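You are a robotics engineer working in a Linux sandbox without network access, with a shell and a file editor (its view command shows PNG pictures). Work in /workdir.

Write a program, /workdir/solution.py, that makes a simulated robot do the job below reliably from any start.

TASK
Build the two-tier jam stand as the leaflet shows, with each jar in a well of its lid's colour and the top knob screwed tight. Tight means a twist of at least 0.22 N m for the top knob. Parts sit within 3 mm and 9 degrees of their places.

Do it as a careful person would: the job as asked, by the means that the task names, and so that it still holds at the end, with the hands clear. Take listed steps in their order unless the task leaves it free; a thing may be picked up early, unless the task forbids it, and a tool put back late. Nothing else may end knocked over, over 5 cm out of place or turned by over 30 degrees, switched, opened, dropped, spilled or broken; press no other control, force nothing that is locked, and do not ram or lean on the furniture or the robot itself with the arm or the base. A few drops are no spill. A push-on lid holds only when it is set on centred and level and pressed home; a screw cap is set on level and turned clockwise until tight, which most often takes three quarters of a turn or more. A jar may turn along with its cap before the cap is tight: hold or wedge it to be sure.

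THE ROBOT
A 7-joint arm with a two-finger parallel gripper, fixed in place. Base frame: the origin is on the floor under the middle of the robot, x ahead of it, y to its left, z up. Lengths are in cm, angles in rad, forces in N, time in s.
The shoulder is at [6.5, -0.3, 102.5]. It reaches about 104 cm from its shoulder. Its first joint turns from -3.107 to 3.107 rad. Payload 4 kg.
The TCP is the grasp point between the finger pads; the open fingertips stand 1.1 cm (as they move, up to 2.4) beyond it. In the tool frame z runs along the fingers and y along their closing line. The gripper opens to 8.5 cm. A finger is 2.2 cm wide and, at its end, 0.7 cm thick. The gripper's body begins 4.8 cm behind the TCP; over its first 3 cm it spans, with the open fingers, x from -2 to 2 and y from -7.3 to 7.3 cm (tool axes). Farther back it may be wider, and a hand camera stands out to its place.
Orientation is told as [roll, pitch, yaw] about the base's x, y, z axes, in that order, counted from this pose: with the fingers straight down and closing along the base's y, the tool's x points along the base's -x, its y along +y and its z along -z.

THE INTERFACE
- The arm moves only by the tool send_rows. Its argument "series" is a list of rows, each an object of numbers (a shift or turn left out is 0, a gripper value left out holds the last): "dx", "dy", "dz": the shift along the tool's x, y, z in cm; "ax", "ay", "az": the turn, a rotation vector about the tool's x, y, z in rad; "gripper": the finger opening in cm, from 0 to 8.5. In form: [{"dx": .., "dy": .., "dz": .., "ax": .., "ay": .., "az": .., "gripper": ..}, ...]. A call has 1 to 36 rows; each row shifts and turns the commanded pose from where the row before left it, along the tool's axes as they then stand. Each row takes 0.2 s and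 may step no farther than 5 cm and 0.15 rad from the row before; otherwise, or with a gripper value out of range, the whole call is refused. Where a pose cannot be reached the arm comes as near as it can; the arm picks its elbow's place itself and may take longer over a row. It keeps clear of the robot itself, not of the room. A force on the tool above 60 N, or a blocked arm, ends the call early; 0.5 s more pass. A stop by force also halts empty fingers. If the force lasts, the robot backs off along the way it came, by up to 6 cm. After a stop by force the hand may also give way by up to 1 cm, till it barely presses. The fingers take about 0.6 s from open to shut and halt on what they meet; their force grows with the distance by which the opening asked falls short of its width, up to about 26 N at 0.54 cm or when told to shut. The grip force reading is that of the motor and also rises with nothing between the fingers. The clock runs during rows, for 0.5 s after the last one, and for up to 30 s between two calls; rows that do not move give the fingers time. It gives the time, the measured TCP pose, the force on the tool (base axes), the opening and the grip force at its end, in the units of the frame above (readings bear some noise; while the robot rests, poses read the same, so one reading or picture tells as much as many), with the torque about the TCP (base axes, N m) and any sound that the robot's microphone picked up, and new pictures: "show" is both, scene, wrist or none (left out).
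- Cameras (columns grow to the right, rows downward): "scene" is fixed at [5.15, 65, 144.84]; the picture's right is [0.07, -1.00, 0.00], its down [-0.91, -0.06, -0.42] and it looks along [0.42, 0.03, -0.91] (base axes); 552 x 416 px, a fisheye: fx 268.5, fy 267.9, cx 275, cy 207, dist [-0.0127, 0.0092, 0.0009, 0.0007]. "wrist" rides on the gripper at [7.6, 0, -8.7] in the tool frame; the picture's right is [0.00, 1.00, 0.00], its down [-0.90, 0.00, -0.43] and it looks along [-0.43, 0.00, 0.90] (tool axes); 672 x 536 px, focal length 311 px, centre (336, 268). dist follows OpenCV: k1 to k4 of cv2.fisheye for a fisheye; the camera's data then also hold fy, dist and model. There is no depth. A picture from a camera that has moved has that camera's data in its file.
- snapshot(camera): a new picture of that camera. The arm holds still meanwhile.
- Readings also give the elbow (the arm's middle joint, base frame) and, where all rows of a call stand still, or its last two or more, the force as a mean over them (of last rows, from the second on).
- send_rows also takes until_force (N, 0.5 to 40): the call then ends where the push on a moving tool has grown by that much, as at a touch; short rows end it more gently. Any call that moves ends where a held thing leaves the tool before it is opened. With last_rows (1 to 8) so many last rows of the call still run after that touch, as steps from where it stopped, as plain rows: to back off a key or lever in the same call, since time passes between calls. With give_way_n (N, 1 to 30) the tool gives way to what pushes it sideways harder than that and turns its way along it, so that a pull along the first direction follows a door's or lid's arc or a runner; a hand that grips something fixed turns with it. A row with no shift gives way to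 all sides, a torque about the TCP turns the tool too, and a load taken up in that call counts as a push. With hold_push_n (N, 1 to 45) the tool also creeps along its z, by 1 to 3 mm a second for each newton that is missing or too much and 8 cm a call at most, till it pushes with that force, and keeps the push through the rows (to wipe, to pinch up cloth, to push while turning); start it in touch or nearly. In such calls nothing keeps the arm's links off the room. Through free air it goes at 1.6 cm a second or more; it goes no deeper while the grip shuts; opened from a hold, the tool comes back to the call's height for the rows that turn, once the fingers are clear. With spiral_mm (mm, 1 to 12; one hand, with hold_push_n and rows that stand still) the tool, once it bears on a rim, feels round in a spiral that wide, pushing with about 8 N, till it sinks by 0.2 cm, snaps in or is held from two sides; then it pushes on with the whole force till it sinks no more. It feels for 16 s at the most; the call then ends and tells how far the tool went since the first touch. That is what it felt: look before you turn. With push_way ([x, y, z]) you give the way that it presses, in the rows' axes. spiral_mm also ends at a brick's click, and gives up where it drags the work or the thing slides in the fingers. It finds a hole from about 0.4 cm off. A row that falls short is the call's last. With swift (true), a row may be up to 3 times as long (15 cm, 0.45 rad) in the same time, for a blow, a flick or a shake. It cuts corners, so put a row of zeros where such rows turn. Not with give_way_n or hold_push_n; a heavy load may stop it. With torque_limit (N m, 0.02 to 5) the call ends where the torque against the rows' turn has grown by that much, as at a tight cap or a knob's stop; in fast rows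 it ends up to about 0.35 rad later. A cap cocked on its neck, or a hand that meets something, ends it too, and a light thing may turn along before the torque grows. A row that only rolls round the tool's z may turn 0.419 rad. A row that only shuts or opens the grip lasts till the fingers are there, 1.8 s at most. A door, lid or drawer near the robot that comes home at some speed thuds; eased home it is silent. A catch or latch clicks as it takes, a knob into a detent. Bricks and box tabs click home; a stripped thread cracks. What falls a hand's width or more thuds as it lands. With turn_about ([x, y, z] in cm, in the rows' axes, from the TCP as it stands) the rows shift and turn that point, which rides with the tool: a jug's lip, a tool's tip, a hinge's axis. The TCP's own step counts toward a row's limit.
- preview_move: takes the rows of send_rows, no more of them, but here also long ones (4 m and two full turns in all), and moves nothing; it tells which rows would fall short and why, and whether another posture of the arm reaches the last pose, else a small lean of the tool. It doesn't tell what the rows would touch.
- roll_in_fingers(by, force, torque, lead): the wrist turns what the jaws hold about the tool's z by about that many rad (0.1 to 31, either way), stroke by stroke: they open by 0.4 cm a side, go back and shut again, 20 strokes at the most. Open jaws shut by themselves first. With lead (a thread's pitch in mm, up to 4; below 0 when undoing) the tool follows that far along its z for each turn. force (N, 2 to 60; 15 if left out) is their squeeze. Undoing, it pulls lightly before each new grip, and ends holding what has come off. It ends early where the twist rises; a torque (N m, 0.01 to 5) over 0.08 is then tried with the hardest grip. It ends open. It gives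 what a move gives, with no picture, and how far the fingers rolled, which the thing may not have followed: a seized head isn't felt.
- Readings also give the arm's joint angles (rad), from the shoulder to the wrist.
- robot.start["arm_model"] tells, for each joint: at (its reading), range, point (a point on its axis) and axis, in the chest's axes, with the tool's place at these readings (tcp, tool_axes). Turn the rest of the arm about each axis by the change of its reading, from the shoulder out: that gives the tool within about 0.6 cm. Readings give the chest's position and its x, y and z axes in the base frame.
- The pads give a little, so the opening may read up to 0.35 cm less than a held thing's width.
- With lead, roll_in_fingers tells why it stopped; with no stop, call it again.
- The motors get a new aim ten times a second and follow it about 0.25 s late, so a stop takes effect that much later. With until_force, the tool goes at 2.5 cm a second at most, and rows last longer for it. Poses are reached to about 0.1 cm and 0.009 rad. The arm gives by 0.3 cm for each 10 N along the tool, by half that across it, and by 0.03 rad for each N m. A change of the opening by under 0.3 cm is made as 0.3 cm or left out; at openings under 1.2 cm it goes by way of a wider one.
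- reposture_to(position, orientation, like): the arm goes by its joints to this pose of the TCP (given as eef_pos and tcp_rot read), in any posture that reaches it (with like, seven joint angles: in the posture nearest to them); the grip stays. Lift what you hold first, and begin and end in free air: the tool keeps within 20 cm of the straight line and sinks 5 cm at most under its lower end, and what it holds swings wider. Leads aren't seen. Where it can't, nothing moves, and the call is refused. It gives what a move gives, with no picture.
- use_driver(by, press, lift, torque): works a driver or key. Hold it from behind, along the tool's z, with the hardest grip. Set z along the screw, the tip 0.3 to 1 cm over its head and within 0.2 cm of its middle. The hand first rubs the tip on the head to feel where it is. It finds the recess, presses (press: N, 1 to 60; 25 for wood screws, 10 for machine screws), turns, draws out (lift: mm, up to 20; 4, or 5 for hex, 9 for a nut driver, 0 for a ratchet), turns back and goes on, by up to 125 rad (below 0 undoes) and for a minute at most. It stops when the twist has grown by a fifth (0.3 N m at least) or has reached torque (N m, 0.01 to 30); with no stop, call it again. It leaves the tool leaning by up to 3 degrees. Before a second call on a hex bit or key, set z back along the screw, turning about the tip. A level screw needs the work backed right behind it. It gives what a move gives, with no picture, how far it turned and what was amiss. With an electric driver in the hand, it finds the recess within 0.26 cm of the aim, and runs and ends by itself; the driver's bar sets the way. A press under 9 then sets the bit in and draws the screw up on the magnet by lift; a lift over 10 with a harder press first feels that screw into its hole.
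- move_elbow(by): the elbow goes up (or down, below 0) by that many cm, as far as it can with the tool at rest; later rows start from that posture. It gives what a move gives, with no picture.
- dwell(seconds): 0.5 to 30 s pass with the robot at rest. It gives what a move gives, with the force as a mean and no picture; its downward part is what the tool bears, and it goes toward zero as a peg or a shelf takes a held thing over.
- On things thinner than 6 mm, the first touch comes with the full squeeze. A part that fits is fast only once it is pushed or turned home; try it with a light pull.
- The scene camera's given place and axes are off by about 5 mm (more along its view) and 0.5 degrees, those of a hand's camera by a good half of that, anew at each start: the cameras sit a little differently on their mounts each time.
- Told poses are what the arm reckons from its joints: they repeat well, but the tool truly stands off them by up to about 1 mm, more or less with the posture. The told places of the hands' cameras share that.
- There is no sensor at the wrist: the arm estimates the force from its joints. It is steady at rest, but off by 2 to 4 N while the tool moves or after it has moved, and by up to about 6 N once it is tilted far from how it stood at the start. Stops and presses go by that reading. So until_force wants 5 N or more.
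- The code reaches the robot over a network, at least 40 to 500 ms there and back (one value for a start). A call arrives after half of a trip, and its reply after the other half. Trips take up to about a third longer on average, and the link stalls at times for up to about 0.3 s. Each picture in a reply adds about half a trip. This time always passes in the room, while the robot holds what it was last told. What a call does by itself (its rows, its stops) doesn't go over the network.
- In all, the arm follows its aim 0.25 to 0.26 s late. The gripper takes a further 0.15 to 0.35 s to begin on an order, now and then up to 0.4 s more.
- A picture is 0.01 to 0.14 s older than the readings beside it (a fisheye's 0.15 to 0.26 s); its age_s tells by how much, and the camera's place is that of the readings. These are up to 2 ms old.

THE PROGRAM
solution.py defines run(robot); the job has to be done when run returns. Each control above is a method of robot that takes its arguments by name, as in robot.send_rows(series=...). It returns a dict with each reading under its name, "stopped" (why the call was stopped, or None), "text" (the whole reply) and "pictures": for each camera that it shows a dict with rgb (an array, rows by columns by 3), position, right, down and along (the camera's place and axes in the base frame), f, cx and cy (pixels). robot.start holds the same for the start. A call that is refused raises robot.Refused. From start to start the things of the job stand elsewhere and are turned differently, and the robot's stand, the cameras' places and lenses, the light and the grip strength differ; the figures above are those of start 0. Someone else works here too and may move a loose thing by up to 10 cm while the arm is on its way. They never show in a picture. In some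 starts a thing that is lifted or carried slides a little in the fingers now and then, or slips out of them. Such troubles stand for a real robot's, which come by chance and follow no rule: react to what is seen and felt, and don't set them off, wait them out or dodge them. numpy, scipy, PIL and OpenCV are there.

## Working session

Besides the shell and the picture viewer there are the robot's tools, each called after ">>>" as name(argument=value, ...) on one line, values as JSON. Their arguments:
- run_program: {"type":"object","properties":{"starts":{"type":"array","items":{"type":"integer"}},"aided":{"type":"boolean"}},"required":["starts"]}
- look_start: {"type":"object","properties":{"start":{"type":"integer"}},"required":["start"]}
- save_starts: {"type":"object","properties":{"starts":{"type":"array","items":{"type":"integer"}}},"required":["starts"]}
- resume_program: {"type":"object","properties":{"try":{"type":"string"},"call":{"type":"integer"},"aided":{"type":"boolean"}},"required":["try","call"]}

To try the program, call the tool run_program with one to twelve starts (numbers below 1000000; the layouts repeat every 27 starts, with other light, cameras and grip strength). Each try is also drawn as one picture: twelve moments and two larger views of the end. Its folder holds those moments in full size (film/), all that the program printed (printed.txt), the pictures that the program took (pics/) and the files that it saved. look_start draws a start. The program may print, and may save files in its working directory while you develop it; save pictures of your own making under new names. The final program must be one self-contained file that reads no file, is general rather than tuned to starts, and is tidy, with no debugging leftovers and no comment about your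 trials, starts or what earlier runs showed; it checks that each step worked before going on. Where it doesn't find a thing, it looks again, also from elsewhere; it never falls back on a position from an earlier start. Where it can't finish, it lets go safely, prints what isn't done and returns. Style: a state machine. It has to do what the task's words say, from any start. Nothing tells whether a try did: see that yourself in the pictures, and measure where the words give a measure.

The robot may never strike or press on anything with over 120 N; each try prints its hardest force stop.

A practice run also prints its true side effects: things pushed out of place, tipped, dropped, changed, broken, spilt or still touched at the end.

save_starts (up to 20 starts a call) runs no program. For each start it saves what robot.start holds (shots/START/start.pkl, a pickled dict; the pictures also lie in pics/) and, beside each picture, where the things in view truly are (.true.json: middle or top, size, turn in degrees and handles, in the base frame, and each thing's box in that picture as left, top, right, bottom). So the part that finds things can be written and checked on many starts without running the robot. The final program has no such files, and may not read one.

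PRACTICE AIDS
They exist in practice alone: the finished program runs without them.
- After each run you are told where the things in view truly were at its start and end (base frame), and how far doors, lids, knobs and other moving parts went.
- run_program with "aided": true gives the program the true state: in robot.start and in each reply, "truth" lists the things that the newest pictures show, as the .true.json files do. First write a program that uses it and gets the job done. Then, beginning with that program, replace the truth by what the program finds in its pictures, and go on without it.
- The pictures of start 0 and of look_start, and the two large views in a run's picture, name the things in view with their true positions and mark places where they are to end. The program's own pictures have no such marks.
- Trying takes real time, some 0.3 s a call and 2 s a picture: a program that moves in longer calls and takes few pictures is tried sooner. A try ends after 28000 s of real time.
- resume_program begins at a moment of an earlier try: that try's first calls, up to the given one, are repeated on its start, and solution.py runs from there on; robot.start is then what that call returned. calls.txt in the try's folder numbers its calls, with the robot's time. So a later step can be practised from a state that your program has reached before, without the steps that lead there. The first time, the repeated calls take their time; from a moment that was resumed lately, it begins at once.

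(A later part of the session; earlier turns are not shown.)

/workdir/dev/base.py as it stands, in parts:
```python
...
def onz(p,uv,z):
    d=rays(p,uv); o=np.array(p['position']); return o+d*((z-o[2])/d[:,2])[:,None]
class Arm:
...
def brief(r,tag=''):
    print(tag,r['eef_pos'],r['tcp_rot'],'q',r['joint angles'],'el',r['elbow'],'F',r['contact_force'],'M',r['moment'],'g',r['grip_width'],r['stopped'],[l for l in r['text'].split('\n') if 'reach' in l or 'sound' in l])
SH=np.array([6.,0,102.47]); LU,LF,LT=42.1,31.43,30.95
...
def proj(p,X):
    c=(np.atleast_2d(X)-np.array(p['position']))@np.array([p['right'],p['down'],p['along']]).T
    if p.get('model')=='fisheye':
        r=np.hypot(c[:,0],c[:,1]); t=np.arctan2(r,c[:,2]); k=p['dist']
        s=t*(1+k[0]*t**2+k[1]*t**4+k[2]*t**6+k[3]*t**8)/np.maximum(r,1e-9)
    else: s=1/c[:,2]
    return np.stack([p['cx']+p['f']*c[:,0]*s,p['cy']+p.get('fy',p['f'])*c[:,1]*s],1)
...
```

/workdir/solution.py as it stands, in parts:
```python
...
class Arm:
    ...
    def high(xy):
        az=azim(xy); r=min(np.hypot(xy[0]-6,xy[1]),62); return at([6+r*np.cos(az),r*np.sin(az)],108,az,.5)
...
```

View /workdir/pics/a.png

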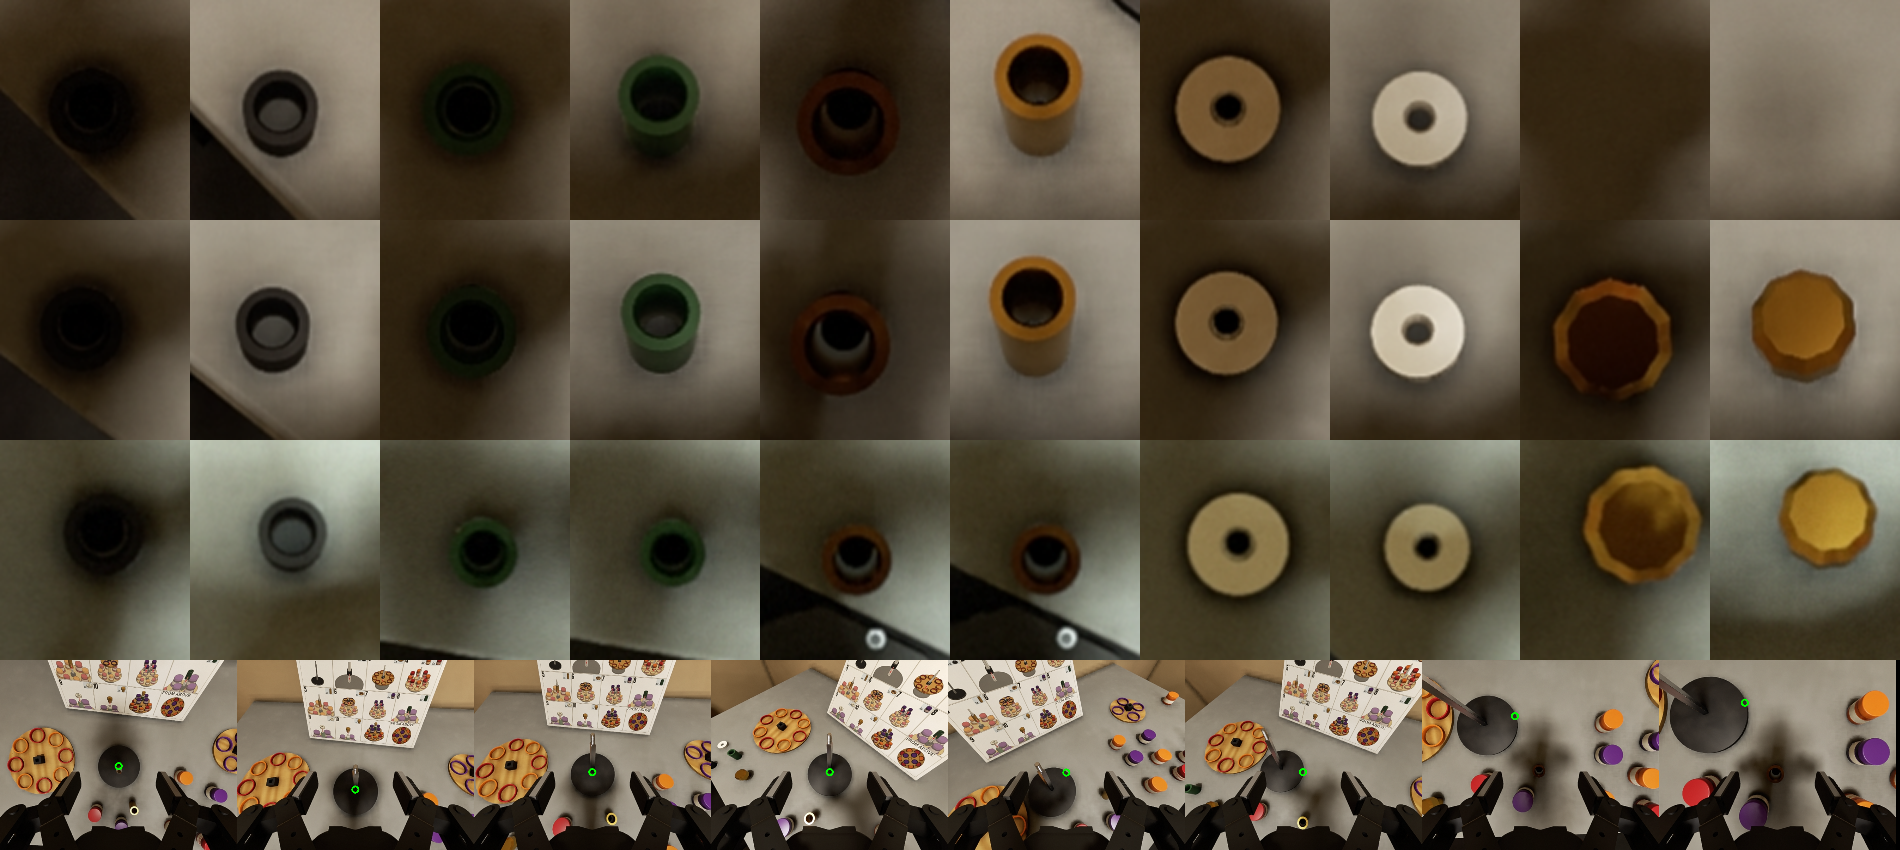

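```bash
cd /workdir; cat > dev/mont.py <<'EOF'
import pickle,cv2,numpy as np,sys,json
sys.path.insert(0,'dev'); from base import *
rows=[]
for s in (0,15):
    S=pickle.load(open(f'runs/010_start{s}/shots.pkl','rb')); row=[]; T=json.load(open(f'shots/{s}/pics/000_scene.true.json'))['things']
    tt=[t for t in T if 'tier' in t['name']]+[t for t in T if 'jar' in t['name']][:9:4]
    for t in tt[:4]:
        X=[x for x in S if x['tag']==t['name']]; x=min(X,key=lambda x:np.linalg.norm(np.array(x['eef_pos'])-t['centre']))
        p=x['pictures']['wrist']; u,v=proj(p,np.array(t['centre']))[0]; k=2 if 'tier' in t['name'] else 4
        row.append(cv2.resize(cv2.getRectSubPix(p['rgb'][:,:,::-1].copy(),(480//k,440//k),(u,v-(20 if k==2 else 0))),None,fx=k,fy=k,interpolation=cv2.INTER_CUBIC))
    rows.append(np.hstack(row))
cv2.imwrite('pics/a.png',np.vstack(rows))
EOF
python3 dev/mont.py
```

```text
(no output)
```

View /workdir/pics/a.png

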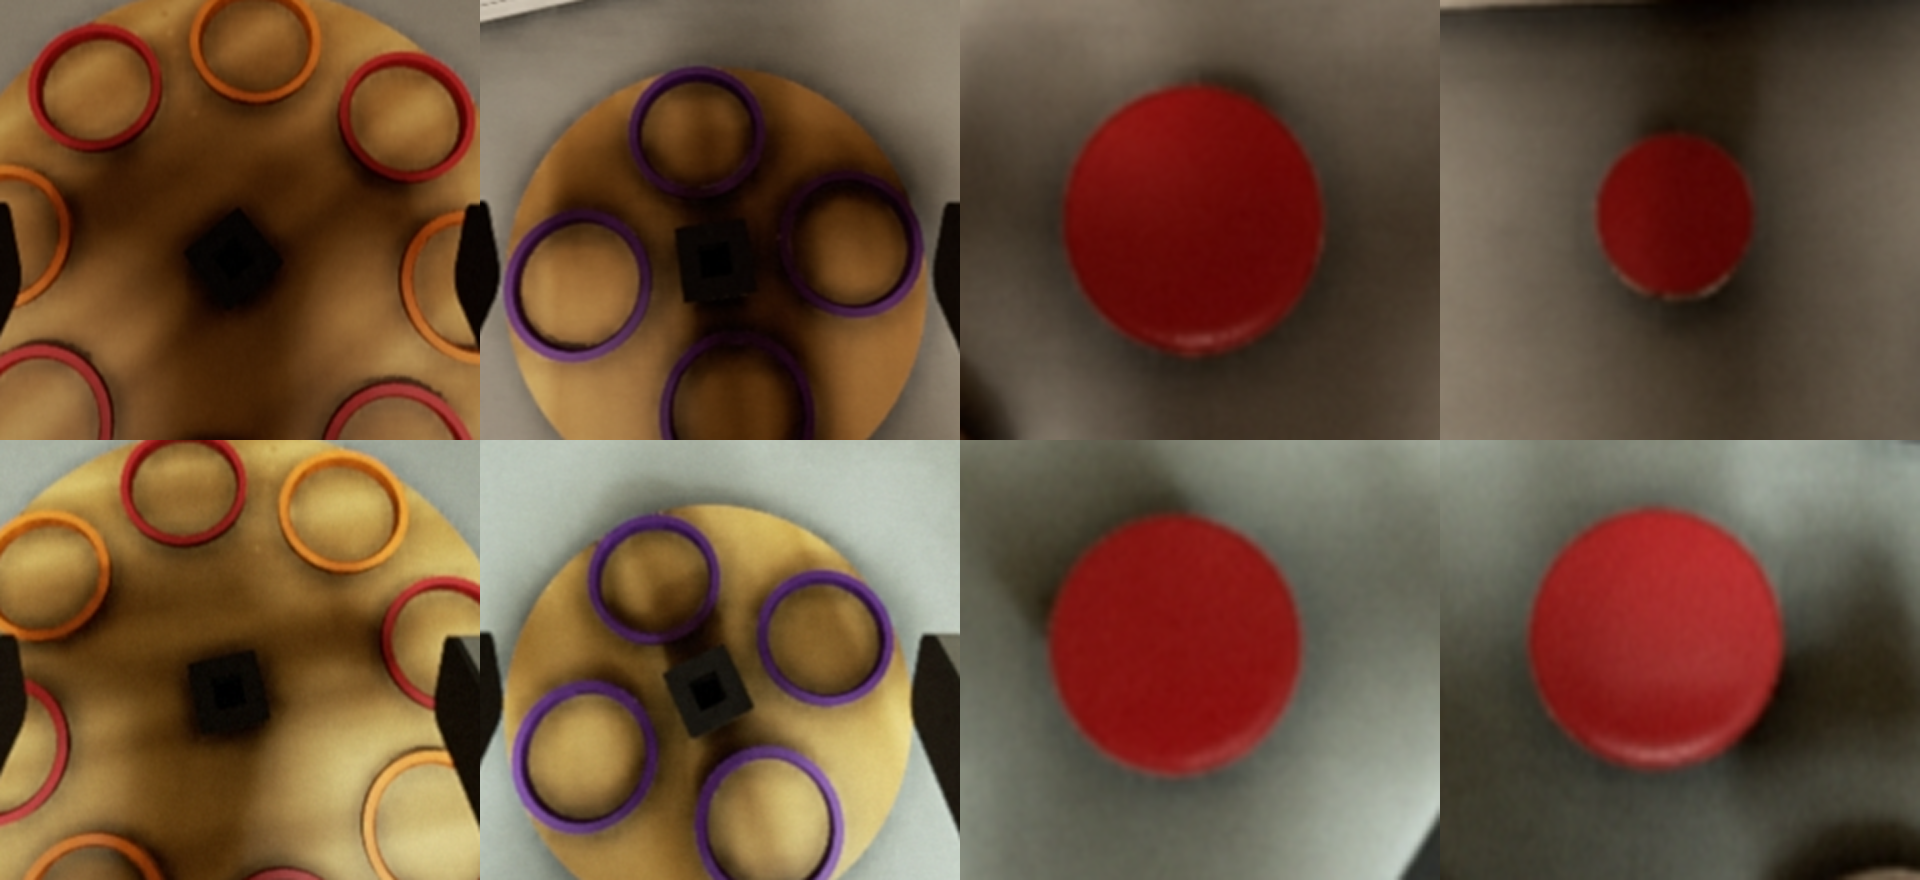

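```bash
cd /workdir; mkdir -p src; cat > src/a_base.py <<'EOF'
"""Builds the two-tier jam stand of the leaflet.

The hand camera finds the parts by colour, locates them by fitting their outlines and
calibrates itself on them. A planner picks hand poses that are in reach and clear of
the other things. A state machine works through the leaflet's steps and checks each.
Lengths are in cm, angles in rad, all in the robot's base frame unless said otherwise.
"""
import cv2
import numpy as np
from scipy.spatial.transform import Rotation

UP = np.array([0.0, 0.0, 1.0])
TABLE = 74.0


# ---------------------------------------------------------------- geometry

def wrap(angle, period=2 * np.pi):
    return (angle + period / 2) % period - period / 2


def unit(v):
    return v / max(np.linalg.norm(v), 1e-9)


def way(angle):
    """The level unit vector at this angle."""
    return np.array([np.cos(angle), np.sin(angle), 0.0])


def apart(a, b):
    """The level distance between two points."""
    return float(np.hypot(a[0] - b[0], a[1] - b[1]))


def at_height(point, z):
    return np.array([point[0], point[1], z], float)


def rot(vector):
    return Rotation.from_rotvec(vector).as_matrix()


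def rotvec(matrix):
    return Rotation.from_matrix(matrix).as_rotvec()


def spin(axis, angle):
    """Rotations about a coordinate axis (0, 1 or 2), for one angle or an array of them."""
    angle = np.asarray(angle, float)
    i, j = (axis + 1) % 3, (axis + 2) % 3
    m = np.zeros(angle.shape + (3, 3))
    m[..., axis, axis] = 1
    m[..., i, i] = m[..., j, j] = np.cos(angle)
    m[..., j, i] = np.sin(angle)
    m[..., i, j] = -np.sin(angle)
    return m


# ---------------------------------------------------------------- the robot's build

SHOULDER = np.array([6.0, 0.0, 102.47])
UPPER_ARM, FOREARM, WRIST_TO_TCP = 42.1, 31.43, 30.95
JOINT_LIMITS = np.array([3.05, 2.2, 3.05, 2.53, 3.05, 2.04, 3.05])
FINGERS_DOWN = np.diag([-1.0, 1.0, -1.0])
OPEN = 8.5
CAMERA = np.array([7.6, 0.0, -8.7])


def azimuth(point):
    return float(np.arctan2(point[1] - SHOULDER[1], point[0] - SHOULDER[0]))


def radius(point):
    return apart(point, SHOULDER)


def polar(r, angle, z):
    return at_height(SHOULDER + r * way(angle), z)


def attitude(heading, tilt):
    """Tool axes with the camera on the heading's side and the fingers swung that way by tilt."""
    return spin(2, heading) @ spin(1, -np.asarray(tilt)) @ np.diag([1.0, -1.0, -1.0])


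def tool_pose(reply):
    turn = Rotation.from_euler("xyz", reply["tcp_rot"]).as_matrix()
    return np.array(reply["eef_pos"], float), turn @ FINGERS_DOWN


def fingertip(opening):
    """How far the fingertips stand beyond the TCP."""
    return np.sqrt(5.7 ** 2 - (opening / 2 - 0.65) ** 2) - 3.3


def box(xs, ys, zs):
    return np.array([[x, y, z] for x in xs for y in ys for z in zs], float)


def hand_hulls(opening):
    """Convex pieces of the hand that its camera sees, as corner points in the tool frame."""
    gap, tip = opening / 2, fingertip(opening)
    knuckle = box((-1.9, 1.9), (gap + 0.1, gap + 3.1), (tip - 4.7,))
    pad = np.vstack([box((-1.1, 1.1), (gap, gap + 0.85), (tip,)),
                     box((-1.1, 1.1), (gap, gap + 1.4), (tip - 1.9, tip - 3.8))])
    joint = np.vstack([box((-1.4, 1.4), (gap + 0.1, gap + 1.9), (tip - 3.5,)), knuckle])
    links = np.vstack([knuckle, box((-1.9, 1.9), (0.7, 7.3), (-7.0,))])
    right = [pad, joint, links]
    return right + [h * [1, -1, 1] for h in right] + [box((-2, 2), (-3.5, 3.5), (-4.8, -7.0))]
EOF
cat > src/b_parts.py <<'EOF'


# ---------------------------------------------------------------- the parts

RED, ORANGE, PURPLE = "strawberry jar", "marmalade jar", "grape jar"
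FOOT, LARGE, SMALL = "foot", "large tier", "small tier"
BLACK, BRASS, GREEN = "black sleeve", "brass sleeve", "green sleeve"
WASHER, KNOB = "washer", "knob"
JARS, TIERS, SLEEVES = (RED, ORANGE, PURPLE), (LARGE, SMALL), (BLACK, BRASS, GREEN)

D = dict(jar_r=2.1, lid_z=3.0, foot_h=1.0, plate=0.6, hub=1.2, hole=0.55, well_in=2.25, well_out=2.6, well_top=1.3,
         big=8.7, little=4.9, post=0.5, shoulder=17.2, stud=0.4, tipr=0.3, black_r=1.2, black_b=0.8, brass_r=1.2, brass_b=0.8,
         green_r=1.2, green_b=0.8, wash_r=1.5, wash_b=0.45, knob_r=1.6, knob_t=1.2, knob_z=3.2, knob_n=2.0)
SIZE = {RED: (2.1, 4.2), ORANGE: (2.1, 4.2), PURPLE: (2.1, 4.2),
        FOOT: (7.2, 20.6), LARGE: (11.5, 2.8), SMALL: (7.8, 2.8),
        BLACK: (1.2, 2.0), BRASS: (1.2, 5.2), GREEN: (1.2, 3.4),
        WASHER: (1.5, 0.8), KNOB: (1.6, 3.6)}
COUNT = {kind: 4 if kind in JARS else 1 for kind in SIZE}


def wells(tier):
    """The middles of a tier's wells in its own frame, each with the jar that it takes."""
    if tier == LARGE:
        return [(D['big'] * way(k * np.pi / 4), (RED, ORANGE)[k % 2]) for k in range(8)]
    return [(D['little'] * way(k * np.pi / 2), PURPLE) for k in range(4)]


def line(a, b, count, weight):
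    """Edge samples (point, tangent, weight) along a straight edge."""
    a, b = np.asarray(a, float), np.asarray(b, float)
    s = (np.arange(count)[:, None] + 0.5) / count
    return np.hstack([a + s * (b - a), np.tile(np.append(unit(b - a), weight), (count, 1))])


def round_edges(eye, r, z0, z1, count, middle=(0, 0, 0), bore=False, crease=0.5, low=0.4, sides=0):
    """Edge samples of a cylinder or bore that are seen from eye, with their weights."""
    angle = (np.arange(count) + 0.5) * 2 * np.pi / count
    out = np.stack([np.cos(angle), np.sin(angle), 0 * angle], 1)
    to_eye = (eye - middle) * [1, 1, 0]
    wall_seen = (out @ to_eye > r) != bore
    if eye[2] < (z0 + z1) / 2:
        z0, z1 = z1, z0
    cap_seen = abs(eye[2] - z0) > abs(z1 - z0)
    found = []
    for z, weight in ((z1, np.where(wall_seen, crease if cap_seen else 1.0, float(cap_seen))),
                      (z0, low * wall_seen)):
        found.append(np.column_stack([middle + r * out + z * UP, np.cross(UP, out), weight]))
    distance = np.linalg.norm(to_eye)
    if sides and distance > r + 0.15 * abs(eye[2] - z1):
        for sign in (-1, 1):
            side = middle + r * way(np.arctan2(to_eye[1], to_eye[0]) + sign * np.arccos(r / distance))
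            found.append(line(side + z0 * UP, side + z1 * UP, sides, 1.0))
    found = np.vstack(found)
    return found[found[:, 6] > 0]


def square_edges(eye, half, z0, z1, count, rim=1.0, upright=1.0, crease=0.5):
    """Edge samples of the top and the upright edges of a square prism."""
    found = [np.zeros((0, 7))]
    for k in range(4):
        normal, onward = way(k * np.pi / 2), way((k + 1) * np.pi / 2)
        corner = half * (normal + onward)
        seen = int(eye @ normal > half), int(eye @ onward > half)
        if rim:
            found.append(line(half * (normal - 0.8 * onward) + z1 * UP, half * (normal + 0.8 * onward) + z1 * UP,
                              count, rim * (crease if seen[0] else 1.0)))
        if upright and any(seen):
            found.append(line(corner + z0 * UP, corner + z1 * UP, count, upright * (crease if all(seen) else 1.0)))
    return np.vstack(found)


def outline(kind, eye):
    """Edge samples of a part as seen from eye, all in the part's own frame."""
    r, height = SIZE[kind]
    if kind in JARS:
        found = [round_edges(eye, D['jar_r'], D['lid_z'], height - 0.05, 48, crease=0, low=0.3, sides=3)]
    elif kind in SLEEVES:
        n = kind.split()[0]
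        found = [round_edges(eye, D[n + '_r'], 0, height, 32, low=0.3, sides=int(2 * height)),
                 round_edges(eye, D[n + '_b'], 0, height, 24, bore=True, crease=1, low=0)]
    elif kind == WASHER:
        found = [round_edges(eye, D['wash_r'], 0, height, 40, crease=1, low=0),
                 round_edges(eye, D['wash_b'], 0, height, 12, bore=True, crease=1, low=0)]
    elif kind == KNOB:
        found = [round_edges(eye, D['knob_r'], D['knob_n'], D['knob_z'], 40, crease=0, low=0.5, sides=3),
                 round_edges(eye, D['knob_t'], 0, height, 20, crease=1, low=0) * [1, 1, 1, 1, 1, 1, 0.5]]
    elif kind in TIERS:
        found = [round_edges(eye, r, 0, D['plate'], 72, crease=0.3, low=0),
                 square_edges(eye, D['hub'], D['plate'], height, 5, upright=0.5),
                 square_edges(eye, D['hole'], 0, height, 2, upright=0, crease=1)]
        for middle, _ in wells(kind):
            found.append(round_edges(eye, D['well_out'], D['plate'], D['well_top'], 20, middle, crease=0))
            found.append(round_edges(eye, D['well_in'], D['plate'], D['well_top'], 20, middle, bore=True, crease=0))
    else:
        found = [round_edges(eye, r, 0, D['foot_h'], 72, crease=0, low=0.3),
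                 round_edges(eye, D['stud'], D['shoulder'] + 0.5, height - 0.2, 12, crease=0, low=0, sides=8),
                 round_edges(eye, D['tipr'], 0, height, 12, crease=1, low=0)]
    return np.vstack(found)


class Thing:
    """A part and its pose: the middle of its underside, and its axes."""

    def __init__(self, kind, origin, axes=None, score=0.0):
        self.kind, self.score = kind, score
        self.origin = np.array(origin, float)
        self.axes = np.eye(3) if axes is None else np.array(axes, float)
        self.radius, self.height = SIZE[kind]

    def copy(self):
        return Thing(self.kind, self.origin, self.axes, self.score)

    def point(self, local):
        return self.origin + np.asarray(local, float) @ self.axes.T

    @property
    def middle(self):
        return self.point(self.height / 2 * UP)

    @property
    def yaw(self):
        return float(np.arctan2(self.axes[1, 0], self.axes[0, 0]))

    @property
    def lean(self):
        return float(np.arccos(np.clip(self.axes[2, 2], -1, 1)))

    def edges(self, eye):
        """Points, tangents and weights of the edges that are seen from eye."""
        found = outline(self.kind, (eye - self.origin) @ self.axes)
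        return self.point(found[:, :3]), found[:, 3:6] @ self.axes.T, found[:, 6]
EOF
cat > src/c_vision.py <<'EOF'


# ---------------------------------------------------------------- seeing

def sample(image, uv):
    """Values of an image at an array of pixel places."""
    flat = np.asarray(uv, np.float32).reshape(-1, 2)
    size = len(flat)
    grid = np.resize(flat, (size // 1000 + 1, 1000, 2))
    values = cv2.remap(image, grid, None, cv2.INTER_LINEAR, borderMode=cv2.BORDER_REPLICATE)
    return values.reshape((-1,) + image.shape[2:])[:size].reshape(np.shape(uv)[:-1] + image.shape[2:])


def blur(image, sigma):
    return cv2.GaussianBlur(image, (0, 0), sigma)


def ramp(x, low, high):
    """0 at low, 1 at high."""
    return np.clip((x - low) / (high - low), 0, 1)


class Mount:
    """What is learnt about the hand camera: its offset from the told pose, and its colour cast."""

    def __init__(self):
        self.offset = np.zeros(6)
        self.cast = np.array([1.04, 1.0, 0.9], np.float32)


class View:
    """A picture of the hand camera with its geometry, colours and edges."""

    def __init__(self, reply, mount):
        picture = reply["pictures"]["wrist"]
        self.mount = mount
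        self.tcp, self.tool = tool_pose(reply)
        self.opening = float(reply["grip_width"])
        self.told_eye = np.array(picture["position"], float)
        self.told_axes = np.array([picture["right"], picture["down"], picture["along"]], float)
        self.focal, self.centre = picture["f"], np.array([picture["cx"], picture["cy"]], float)
        self.rgb = np.asarray(picture["rgb"], np.float32)
        smooth = blur(self.rgb, 0.8)
        gain = 1 / (blur(self.rgb.mean(2), 4) + 20)[..., None]
        self.gx = cv2.Sobel(smooth, cv2.CV_32F, 1, 0, scale=1 / 8) * gain
        self.gy = cv2.Sobel(smooth, cv2.CV_32F, 0, 1, scale=1 / 8) * gain
        xx, yy, xy = (self.gx ** 2).sum(2), (self.gy ** 2).sum(2), (self.gx * self.gy).sum(2)
        self.grain = np.dstack([xx - yy, 2 * xy]) / (xx + yy + 0.1 ** 2)[..., None]
        self.update()

    def update(self):
        """Takes over the mount's calibration."""
        self.eye = self.told_eye + self.mount.offset[:3] @ self.told_axes
        self.axes = rot(self.mount.offset[3:]).T @ self.told_axes
        hidden = np.zeros(self.rgb.shape[:2], np.uint8)
        for corners in hand_hulls(self.opening):
            uv = self.project(self.tcp + corners @ self.tool.T)
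            cv2.fillConvexPoly(hidden, cv2.convexHull(np.round(uv).astype(np.int32)), 1)
        hidden[[0, -1]] = hidden[:, [0, -1]] = 1
        margin = 7 if self.mount.offset.any() else 25
        self.clear = (1 - cv2.dilate(hidden, np.ones((margin, margin), np.uint8))).astype(np.float32)
        balanced = blur(self.rgb, 0.8) / self.mount.cast
        grey = self.grey_pixels(balanced)
        self.level = float(np.median(grey.mean(1))) if len(grey) > 300 else 140.0
        self.colour = balanced / self.level

    def grey_pixels(self, image):
        pixels = image[::4, ::4][self.clear[::4, ::4] > 0]
        return pixels[(pixels.min(1) > 0.8 * pixels.max(1)) & (pixels.max(1) > 75)]

    def project(self, points):
        local = (np.asarray(points) - self.eye) @ self.axes.T
        return self.centre + self.focal * local[..., :2] / np.maximum(local[..., 2:], 0.5)

    def on_level(self, uv, z):
        """Where the rays through these pixels meet a level plane."""
        flat = (np.asarray(uv, float) - self.centre) / self.focal
        rays = flat @ self.axes[:2] + self.axes[2]
        return self.eye + rays * (z - self.eye[2]) / np.minimum(rays[..., 2:], -0.05)

    def shows(self, points):
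        return sample(self.clear, self.project(points)) > 0.99

    def scale(self, point):
        """Pixels for each cm at this point."""
        return self.focal / max((point - self.eye) @ self.axes[2], 1.0)

    def trace(self, thing):
        """A thing's edges in this picture: points, pixels, pixel normals and weights."""
        points, tangents, weights = thing.edges(self.eye)
        uv = self.project(points)
        step = self.project(points + 0.01 * tangents) - uv
        normals = step[:, ::-1] * [1, -1] / np.maximum(np.linalg.norm(step, axis=1, keepdims=True), 1e-9)
        return points, uv, normals, weights

    def match(self, uv, normals, weights, shifts):
        """How well edges run along an outline (-1 to 1), for each shift of it."""
        double = np.stack([normals[:, 0] ** 2 - normals[:, 1] ** 2, 2 * normals[:, 0] * normals[:, 1]], 1)
        places = uv + shifts[:, None]
        seen = sample(self.clear, places) * weights
        agreement = (sample(self.grain, places) * double).sum(-1)
        return (agreement * seen).sum(1) / np.maximum(seen.sum(1), 0.5 * weights.sum())

    def support(self, thing):
        return float(self.match(*self.trace(thing)[1:], np.zeros((1, 2)))[0])

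    def slide(self, thing, reach):
        """Shifts a thing on its level, by up to reach, to where its outline matches best."""
        _, uv, normals, weights = self.trace(thing)
        keep = slice(None, None, len(uv) // 130 + 1)
        anchor = thing.point(UP * min(thing.height, 3.0))
        span = min(reach * self.scale(anchor), 45)
        steps = np.linspace(-span, span, 2 * int(span / 1.4) + 3)
        shifts = np.stack(np.meshgrid(steps, steps), -1).reshape(-1, 2)
        scores = self.match(uv[keep], normals[keep], weights[keep], shifts)
        best = int(np.argmax(scores))
        thing.origin = thing.origin + self.on_level(self.project(anchor) + shifts[best], anchor[2]) - anchor
        return float(scores[best])

    def measure(self, thing, reach):
        """Finds the picture's edges near a thing's outline.

        Gives the outline's points, their gaps to the edges in pixels, the gaps' gradients
        with respect to a shift of the points, and weights.
        """
        points, uv, normals, weights = self.trace(thing)
        steps = np.arange(-reach - 0.5, reach + 0.6, 0.5)
        places = uv[:, None] + steps[:, None] * normals[:, None]
        across = sample(self.gx, places) * normals[:, None, :1] + sample(self.gy, places) * normals[:, None, 1:]
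        strength = np.linalg.norm(across, axis=2)
        left, mid, right = strength[:, :-2], strength[:, 1:-1], strength[:, 2:]
        peaks = (mid >= left) * (mid > right) * np.sqrt(mid) * np.exp(-0.5 * (steps[1:-1] / reach) ** 2)
        pick = np.arange(len(uv)), peaks.argmax(1)
        left, mid, right = left[pick], mid[pick], right[pick]
        gaps = steps[1:-1][pick[1]] + 0.25 * (right - left) / np.maximum(2 * mid - left - right, 1e-6)
        weights = weights * (peaks[pick] > 0) * ramp(mid, 0.04, 0.16) * (sample(self.clear, uv) > 0.99)
        depth = np.maximum((points - self.eye) @ self.axes[2], 0.5)
        inward = -(normals * (uv - self.centre)).sum(1) / self.focal
        gradients = np.column_stack([normals, inward]) @ self.axes * (self.focal / depth)[:, None]
        keep = weights > 0
        return points[keep], gaps[keep], gradients[keep], weights[keep]


def on_table(thing):
    """The ways in which a thing at rest can move: rows of (shift, turn), each one standard deviation."""
    turns = thing.kind in TIERS or thing.lean > 0.5
    return np.diag([2.0, 2.0, 0, 0, 0, 0.3 * turns])


def adjust(sightings, freedom=on_table, mount=None, reaches=(3, 2, 2, 1.5)):
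    """Fits things to the pictures that show them; sightings is a list of (thing, views).

    With a mount, the camera's offset is fitted along with them.
    """
    views = list({id(v): v for _, seen in sightings for v in seen}.values())
    ways = [freedom(thing) for thing, _ in sightings]
    mount_ways = np.diag([0.4] * 3 + [0.008] * 3)
    total = np.zeros(6 * len(sightings) + 6)
    if mount:
        total[-6:] = mount.offset / np.diag(mount_ways)
    for reach in reaches:
        normal, right = np.eye(len(total)), -total
        for i, (thing, seen) in enumerate(sightings):
            slots = np.r_[6 * i:6 * i + 6, -6:0]
            for view in seen:
                points, gaps, gradients, weights = view.measure(thing, reach)
                own = np.hstack([gradients, np.cross(points - thing.middle, gradients)]) @ ways[i].T
                camera = -np.hstack([gradients @ view.told_axes.T,
                                     np.cross(points - view.eye, gradients) @ view.axes.T]) @ mount_ways
                rows = np.hstack([own, camera * bool(mount)])
                weights = weights / (1 + (gaps / (0.4 * reach)) ** 2) * min(1.0, 60 / max(weights.sum(), 1))
                normal[np.ix_(slots, slots)] += rows.T @ (rows * weights[:, None])
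                right[slots] += rows.T @ (gaps * weights)
        change = np.linalg.solve(normal, right)
        total = total + change
        for i, (thing, _) in enumerate(sightings):
            step, middle = change[6 * i:6 * i + 6] @ ways[i], thing.middle
            thing.axes = rot(step[3:]) @ thing.axes
            thing.origin = middle + step[:3] - thing.axes[:, 2] * thing.height / 2
        if mount:
            mount.offset = total[-6:] @ mount_ways
            for view in views:
                view.update()


def tints(colour):
    """How much (0 to 1) each white-balanced colour looks like each material."""
    hsv = cv2.cvtColor(np.asarray(colour, np.float32).reshape(-1, 1, 3), cv2.COLOR_RGB2HSV)
    hue, saturation, value = np.moveaxis(hsv.reshape(np.shape(colour)), -1, 0)

    def near(middle, width):
        return ramp(abs(wrap(hue - middle, 360)), width + 8, width)

    return {RED: near(0, 9) * ramp(saturation, 0.15, 0.4) * ramp(value, 0.15, 0.3),
            ORANGE: near(29, 12) * ramp(saturation, 0.2, 0.75) * ramp(value, 0.4, 0.8),
            PURPLE: near(285, 38) * ramp(saturation, 0.12, 0.35) * ramp(value, 0.06, 0.14),
            GREEN: near(125, 55) * ramp(saturation, 0.15, 0.35),
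            "wood": near(35, 15) * ramp(saturation, 0.25, 0.4) * ramp(value, 0.2, 0.4),
            "table": (ramp(saturation, 0.25, 0.15) + near(35, 20) * ramp(saturation + 0.6 * value, 0.85, 0.7)).clip(0, 1)
            * ramp(value, 0.14, 0.24) * ramp(value, 1.35, 1.22)}


def disc_colours(view, thing, radii, z, count=16):
    """Colours on circles about a thing's axis, where they are in view."""
    points = thing.point([r * way(a) + z * UP for r in radii for a in np.arange(count) * 2 * np.pi / count])
    return sample(view.colour, view.project(points))[view.shows(points)]


def surroundings(view, thing):
    """Colours just outside a thing's silhouette."""
    height = D['foot_h'] if thing.kind == FOOT else thing.height
    ends = view.project(thing.point([0 * UP, height * UP]))
    rim = view.project(thing.point([(thing.radius + 0.9) * way(a) + z * UP
                                    for z in (0, height) for a in np.arange(20) * np.pi / 10]))
    along = ends[1] - ends[0]
    outer = np.append((rim[:20] - ends[0]) @ along <= 0, (rim[20:] - ends[1]) @ along >= 0)
    rim = rim[outer & (sample(view.clear, rim) > 0.99)]
    return sample(view.colour, rim)


def likeness(view, thing):
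    """How well (0 to 1) the colours at a thing's place suit its kind."""
    kind, r, height = thing.kind, thing.radius, thing.height
    radii = {FOOT: (4, 6), LARGE: (3, 5), SMALL: (6.8,), KNOB: (0.4, 0.9, 1.4), WASHER: (0.8, 1.1)}
    radii = radii.get(kind, (0.8, 1.6) if kind in JARS else (1.0,))
    top = disc_colours(view, thing, radii, height if r < 5 else D['plate'])
    around = surroundings(view, thing)
    if len(top) < 8 * len(radii) or len(around) < 6:
        return 0.0
    on_grey = tints(around)["table"]
    ground = np.median(around[on_grey > 0.5], 0) if (on_grey > 0.5).sum() > 2 else np.median(around, 0)
    relative = np.median(top, 0) / np.maximum(ground, 0.02)
    light, blue = relative.mean(), relative[2] / max(relative[0], 0.01)
    green = relative[1] / max(relative[0], relative[2], 0.01)
    bore = disc_colours(view, thing, (0.1 if kind == WASHER else 0.4,), height, 6)
    hollow = 1 - np.median(bore.mean(1)) / max(np.median(top.mean(1)), 0.02) if len(bore) else 0.0
    shiny = ramp(light, 1.1, 1.3) * ramp(blue, 0.98, 0.9)
    brassy = max(ramp(blue, 0.75, 0.5), shiny) * ramp(green, 1.15, 1.02) * ramp(relative[1] / max(relative[0], 0.01), 0.3, 0.42)
    if kind in JARS:
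        fit = ramp(tints(top)[kind].mean(), 0.05, 0.45) * ramp(blue if kind == ORANGE else 0, 0.85, 0.7)
    elif kind in TIERS:
        rings = [thing.point(middle + 2.42 * way(a) + D['well_top'] * UP) for middle, jar in wells(kind)
                 if jar != ORANGE for a in range(6)]
        painted = tints(sample(view.colour, view.project(rings)))[wells(kind)[0][1]]
        fit = ramp(tints(top)["wood"].mean(), 0.1, 0.4) * ramp(painted.mean(), 0.1, 0.4)
    elif kind in (FOOT, BLACK):
        fit = ramp(light, 0.85, 0.65) * ramp(green, 1.35, 1.15) * ramp(blue, 0.5, 0.7) * ramp(blue, 2.2, 1.7)
    elif kind == GREEN:
        fit = ramp(green, 1.1, 1.3)
    elif kind == WASHER:
        fit = ramp(light, 1.05, 1.2) * ramp(hollow, 0.1, 0.25) * ramp(blue, 0.55, 0.7)
    elif kind == BRASS:
        fit = brassy * ramp(hollow, 0.1, 0.4)
    else:
        fit = brassy
    return float(fit * ramp(on_grey.mean(), 0.15, 0.4))


def rate(view, thing):
    """The evidence (0 to 1) that a picture gives for a thing at its place."""
    return max(view.support(thing), 0.0) * likeness(view, thing)


class Chart:
    """A picture redrawn on a level plane, for finding blobs of known size."""
    CELL = 0.3

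    def __init__(self, view, z):
        height = view.eye[2] - z
        ahead = view.on_level(view.centre, z) - view.eye
        middle = view.eye + ahead * min(1.0, 0.8 * height / max(np.hypot(*ahead[:2]), 1e-6))
        steps = np.arange(-1.3 * height - 4, 1.3 * height + 4, self.CELL)
        x, y = np.meshgrid(middle[0] + steps, middle[1] + steps)
        self.points = np.dstack([x, y, np.full_like(x, z)])
        uv = view.project(self.points)
        self.colour, self.clear = sample(view.colour, uv), sample(view.clear, uv)

    def blobs(self, image, r, floor, most):
        """The places where image is higher in a disc of radius r than round it."""
        inner, outer = (blur(image * self.clear, s / self.CELL) / (blur(self.clear, s / self.CELL) + 0.02)
                        for s in (0.5 * r, 1.1 * r))
        response = (inner - outer) * (self.clear > 0.99)
        size = 2 * int(r / self.CELL) + 1
        peaks = (response > floor) & (response >= cv2.dilate(response, np.ones((size, size), np.uint8)))
        return self.points[peaks][np.argsort(-response[peaks])[:most]]

    def seeds(self):
        """Places worth a closer look, with the kinds that each might be."""
        tint = tints(self.colour)
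        shade = np.log(self.colour[..., 2] + 0.15)
        small = SLEEVES + (KNOB,)
        table = blur(tint["table"] * self.clear, 3 / self.CELL) / (blur(self.clear, 3 / self.CELL) + 0.02)
        searches = [(tint[kind], 2.2, 0.1, 8, (kind,)) for kind in JARS]
        searches += [(-shade * (table > 0.2), 1.4, 0.08, 30, small),
                     (np.log(self.colour[..., 0] + 0.15) * (table > 0.2), 1.5, 0.04, 25, (WASHER, KNOB, BRASS)),
                     (-self.colour[..., 0] * (blur(tint["wood"], 3 / self.CELL) > 0.35), 1.5, 0.06, 6, TIERS),
                     (-shade, 7.0, 0.1, 6, (FOOT,))]
        return [(point, kinds) for image, r, floor, most, kinds in searches
                for point in self.blobs(image, r, floor, most)]


def turn_to_wells(view, tier):
    """Turns a tier so that its wells lie on the coloured rings of the picture."""
    middle, jar = wells(tier.kind)[0]
    rings = np.array([spin(2, k * np.pi / 2) @ (middle + 2.42 * way(a)) + D['well_top'] * UP
                      for k in range(4) for a in np.arange(12) * np.pi / 6])
    yaws = np.arange(45) * np.pi / 90
    points = tier.origin + np.einsum("yij,pj->ypi", spin(2, yaws), rings)
    painted = tints(sample(view.colour, view.project(points)))[jar] * view.shows(points)
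    tier.axes = spin(2, yaws[np.argmax(painted.sum(1))])


def locate(view, thing, reach):
    """Moves a thing to where a picture shows it, within reach of its place, and rates it there."""
    if thing.kind in TIERS:
        turn_to_wells(view, thing)
        view.slide(thing, reach)
        turn_to_wells(view, thing)
    thing.score = 0.0
    if view.slide(thing, reach) > 0.2 and likeness(view, thing) > 0.05:
        adjust([(thing, [view])], reaches=(3, 2, 1.5))
        thing.score = rate(view, thing)
    return thing.score


def detect(view, wanted=tuple(SIZE)):
    """The wanted kinds of parts that stand on the table in a picture."""
    found = []
    for point, kinds in Chart(view, TABLE + 2.5).seeds():
        for kind in set(kinds) & set(wanted):
            blob_height = D['foot_h'] if kind == FOOT else SIZE[kind][1] * (0.8 if kind in JARS + (WASHER,) else 0.6)
            thing = Thing(kind, at_height(view.on_level(view.project(point), TABLE + blob_height), TABLE))
            if locate(view, thing, 2.0 if kind == FOOT else 1.2) > 0.25:
                found.append(thing)
    return best_apart(found)


def best_apart(things):
    """Of things that claim the same place, keeps the best rated."""
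    kept = []
    for thing in sorted(things, key=lambda t: -t.score * t.radius ** 0.25):
        if all(apart(thing.middle, k.middle) > 0.75 * (thing.radius + k.radius) for k in kept):
            kept.append(thing)
    return kept
EOF
cat > dev/lib.py <<'EOF'
import pickle,json,glob,time,sys
for f in sorted(glob.glob('/workdir/src/[a-z]_*.py')): exec(compile(open(f).read(),f,'exec'))
def truth(s): return json.load(open(f'/workdir/shots/{s%27}/pics/000_scene.true.json'))['things']
TN={'jam stand foot':FOOT,'large tier':LARGE,'small tier':SMALL,'strawberry jam jar':RED,'marmalade jar':ORANGE,'grape jelly jar':PURPLE,'short black sleeve':BLACK,'long brass sleeve':BRASS,'green sleeve':GREEN,'thick washer':WASHER,'top knob':KNOB}
def draw(v,things,k=1,gam=.75,label=True):
    im=cv2.resize(((v.rgb/255)**gam*255).astype(np.uint8)[:,:,::-1],None,fx=k,fy=k,interpolation=cv2.INTER_CUBIC)
    for t in things:
        _,uv,n,w=v.trace(t)
        for (x,y),ok in zip(uv,sample(v.clear,uv)): 
            if abs(x)<2000 and abs(y)<2000: cv2.circle(im,(int(round((x+.5)*k-.5)),int(round((y+.5)*k-.5))),0 if k<3 else 1,(0,255,0) if ok>.99 else (255,0,255),-1)
        if label:
            x,y=v.project(t.middle)*k
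            if abs(x)<5000 and abs(y)<5000: cv2.putText(im,f'{t.kind[:3]}{t.score:.2f}',(int(x)+12,int(y)),0,.4,(255,255,0),1)
    return im
def learn_cast(views,m):
    g=np.median(np.vstack([v.grey_pixels(v.rgb/m.cast)*m.cast for v in views]),0); m.cast=(g/g.mean()).astype(np.float32)
    for v in views: v.update()
EOF
cat > dev/t_det.py <<'EOF'
exec(open('/workdir/dev/lib.py').read())
for s in (2,7,10,13,15,19):
    m=Mount(); V=[View(x,m) for x in pickle.load(open(f'runs/009_start{s}/shots.pkl','rb'))]; learn_cast(V,m)
    t0=time.time(); Dt=[detect(v) for v in V]; dt=time.time()-t0
    cl=[]
    for i,d in enumerate(Dt):
        for t in d:
            for c in cl:
                if c[0].kind==t.kind and apart(c[0].origin,t.origin)<2: c.append(t); break
            else: cl.append([t])
    print('start',s,round(dt,1),'s',m.cast)
    for k in SIZE: print('  ',k,' | '.join(' '.join(f'{t.score:.2f}'[1:] for t in c) for c in cl if c[0].kind==k))
EOF
python3 dev/t_det.py
```

```text
start 2 3.7 s [1.0761669 1.009828  0.9140049]
   strawberry jar .82 | .61 .86 | .56 .65 | .81 .75 .88 .82
   marmalade jar .83 .80 .74 | .30 .42 .47 | .80 | .59 | .85 .74 | .73 | .54
   grape jar .75 .66 .65 .74 | .66 .79 | .60 | .55 .69 | .31
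   foot .53 .74 .71 .90
   large tier .71 .62 .74
   small tier .76 .75 .77
   black sleeve .38 | .88 .72 .78 .77 | .37 | .33 | .33 | .26 | .26
   brass sleeve .58 .71 .74 .84
   green sleeve .87 .65 .81 .88
   washer 
   knob .57 .27 | .31 | .72 | .48 | .36 | .27 | .47
start 7 4.1 s [1.0776054  1.0177383  0.90465635]
   strawberry jar .86 .88 .84 | .85 .88 .86 .86 | .84 .86 .84 .83 | .87 .85 .87 .85 .87
   marmalade jar .79 | .73 .75 .81 .75 | .71 .78 .79 .71 | .65 | .62 .70 | .74 .77 .73 | .30 | .53
   grape jar .84 .83 .86 .82 | .81 .89 .82 | .67 | .84 .79 .76 .81 | .79 .87 .82
   foot .40 .64 .81 .87
   large tier .70 .70 .71 .71
   small tier .67 .80
   black sleeve .26 | .26 | .87 .78 .76 .72 | .30 | .26 | .28
   brass sleeve .73 .81 .82 .61
   green sleeve .89 .85 .83 .86
   washer 
   knob .33 | .29 | .27 | .78 .80 .78 .78 | .37 | .32 | .32 | .44 | .33 | .47 | .45
start 10 4.1 s [1.0837696 1.0052356 0.9109947]
   strawberry jar .81 .87 .88 .84 | .85 .83 .86 | .82 .86 .90 .84 | .67 .81
   marmalade jar .68 .75 .89 .78 | .72 .77 .74 | .65 | .39 .47 .49 | .77
   grape jar .66 | .57 .69 | .80 .65 .79 | .59
   foot .72
   large tier .68 .66 .67
   small tier .72 .72 .73 .71
   black sleeve .41 | .89 .69 .65 | .31
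   brass sleeve .25 | .82 .85 | .26
   green sleeve .84 .72 .82
   washer 
   knob .28 | .27 | .25 | .70 .78 .74 .74 | .34 | .32 .30 | .25 | .52 | .35 | .25 | .29
start 13 4.0 s [1.1071428  1.0214286  0.87142855]
   strawberry jar .84 .81 .81 .82 | .83 .86 .84 | .82 .86 .81 | .76 .82 .80 | .59
   marmalade jar .72 .72 .67 | .69 .73 .71 .70 | .68 | .68 .75 .75 .69 | .26 | .66 .69 | .53 .49 | .42
   grape jar .78 .86 .80 | .75 .67 .57 | .78 .84 .76 | .72 .66 .73 .79
   foot .50 .61 .67 .84
   large tier .61 .62 .60 .66
   small tier .73 .73 .73
   black sleeve .40 | .31 | .76 .74 .71 .87 | .35
   brass sleeve .80 .75 .77
   green sleeve .74 .72 .62
   washer .36 | .32
   knob .41 | .36 | .59 | .38 | .68 .54 .70 .73 | .27 | .28 | .27 | .27 | .26
start 15 3.9 s [1.        1.0414201 0.9585799]
   strawberry jar .85 .83 .84 | .72 .59 | .67 .54 | .55
   marmalade jar .73 .73 .71 | .72 .73 .70 | .71 .75 .71 | .76 | .47 .51 .31 | .27 | .68
   grape jar .83 .75 | .81 .77 .74 .77 | .72 .70 .71 .79 | .76 .83 .78 | .32
   foot .80 .58 .57 .78
   large tier .68 .61 .57 .66
   small tier .73 .70 .71 .75
   black sleeve .43 | .37 | .31 | .30 | .77 .65 .61 | .58 | .27
   brass sleeve .47
   green sleeve .56
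   washer .30 | .29 | .77
   knob .45 | .32 .36 .33 | .29 | .29 | .25 | .62 .72 | .28 | .27
start 19 3.5 s [1.1151079 1.0215827 0.8633094]
   strawberry jar .84 .74 | .83 | .83 .86 .82 | .80 .83 .82
   marmalade jar .77 .70 | .73 .67 | .72 | .70 | .46 .35 | .39
   grape jar .77 .51 | .77 .82 .78 | .59 .60 | .59
   foot .75 .62 .69 .60
   large tier .66 .59 .63 .67
   small tier .72 .73 .42
   black sleeve .74 .76 | .32 | .35 | .26
   brass sleeve .81 .86 .80
   green sleeve .85 .78 .81 .82
   washer 
   knob .44 | .35 | .32 | .56 | .34 | .26 | .26 | .45 | .30 | .28
```

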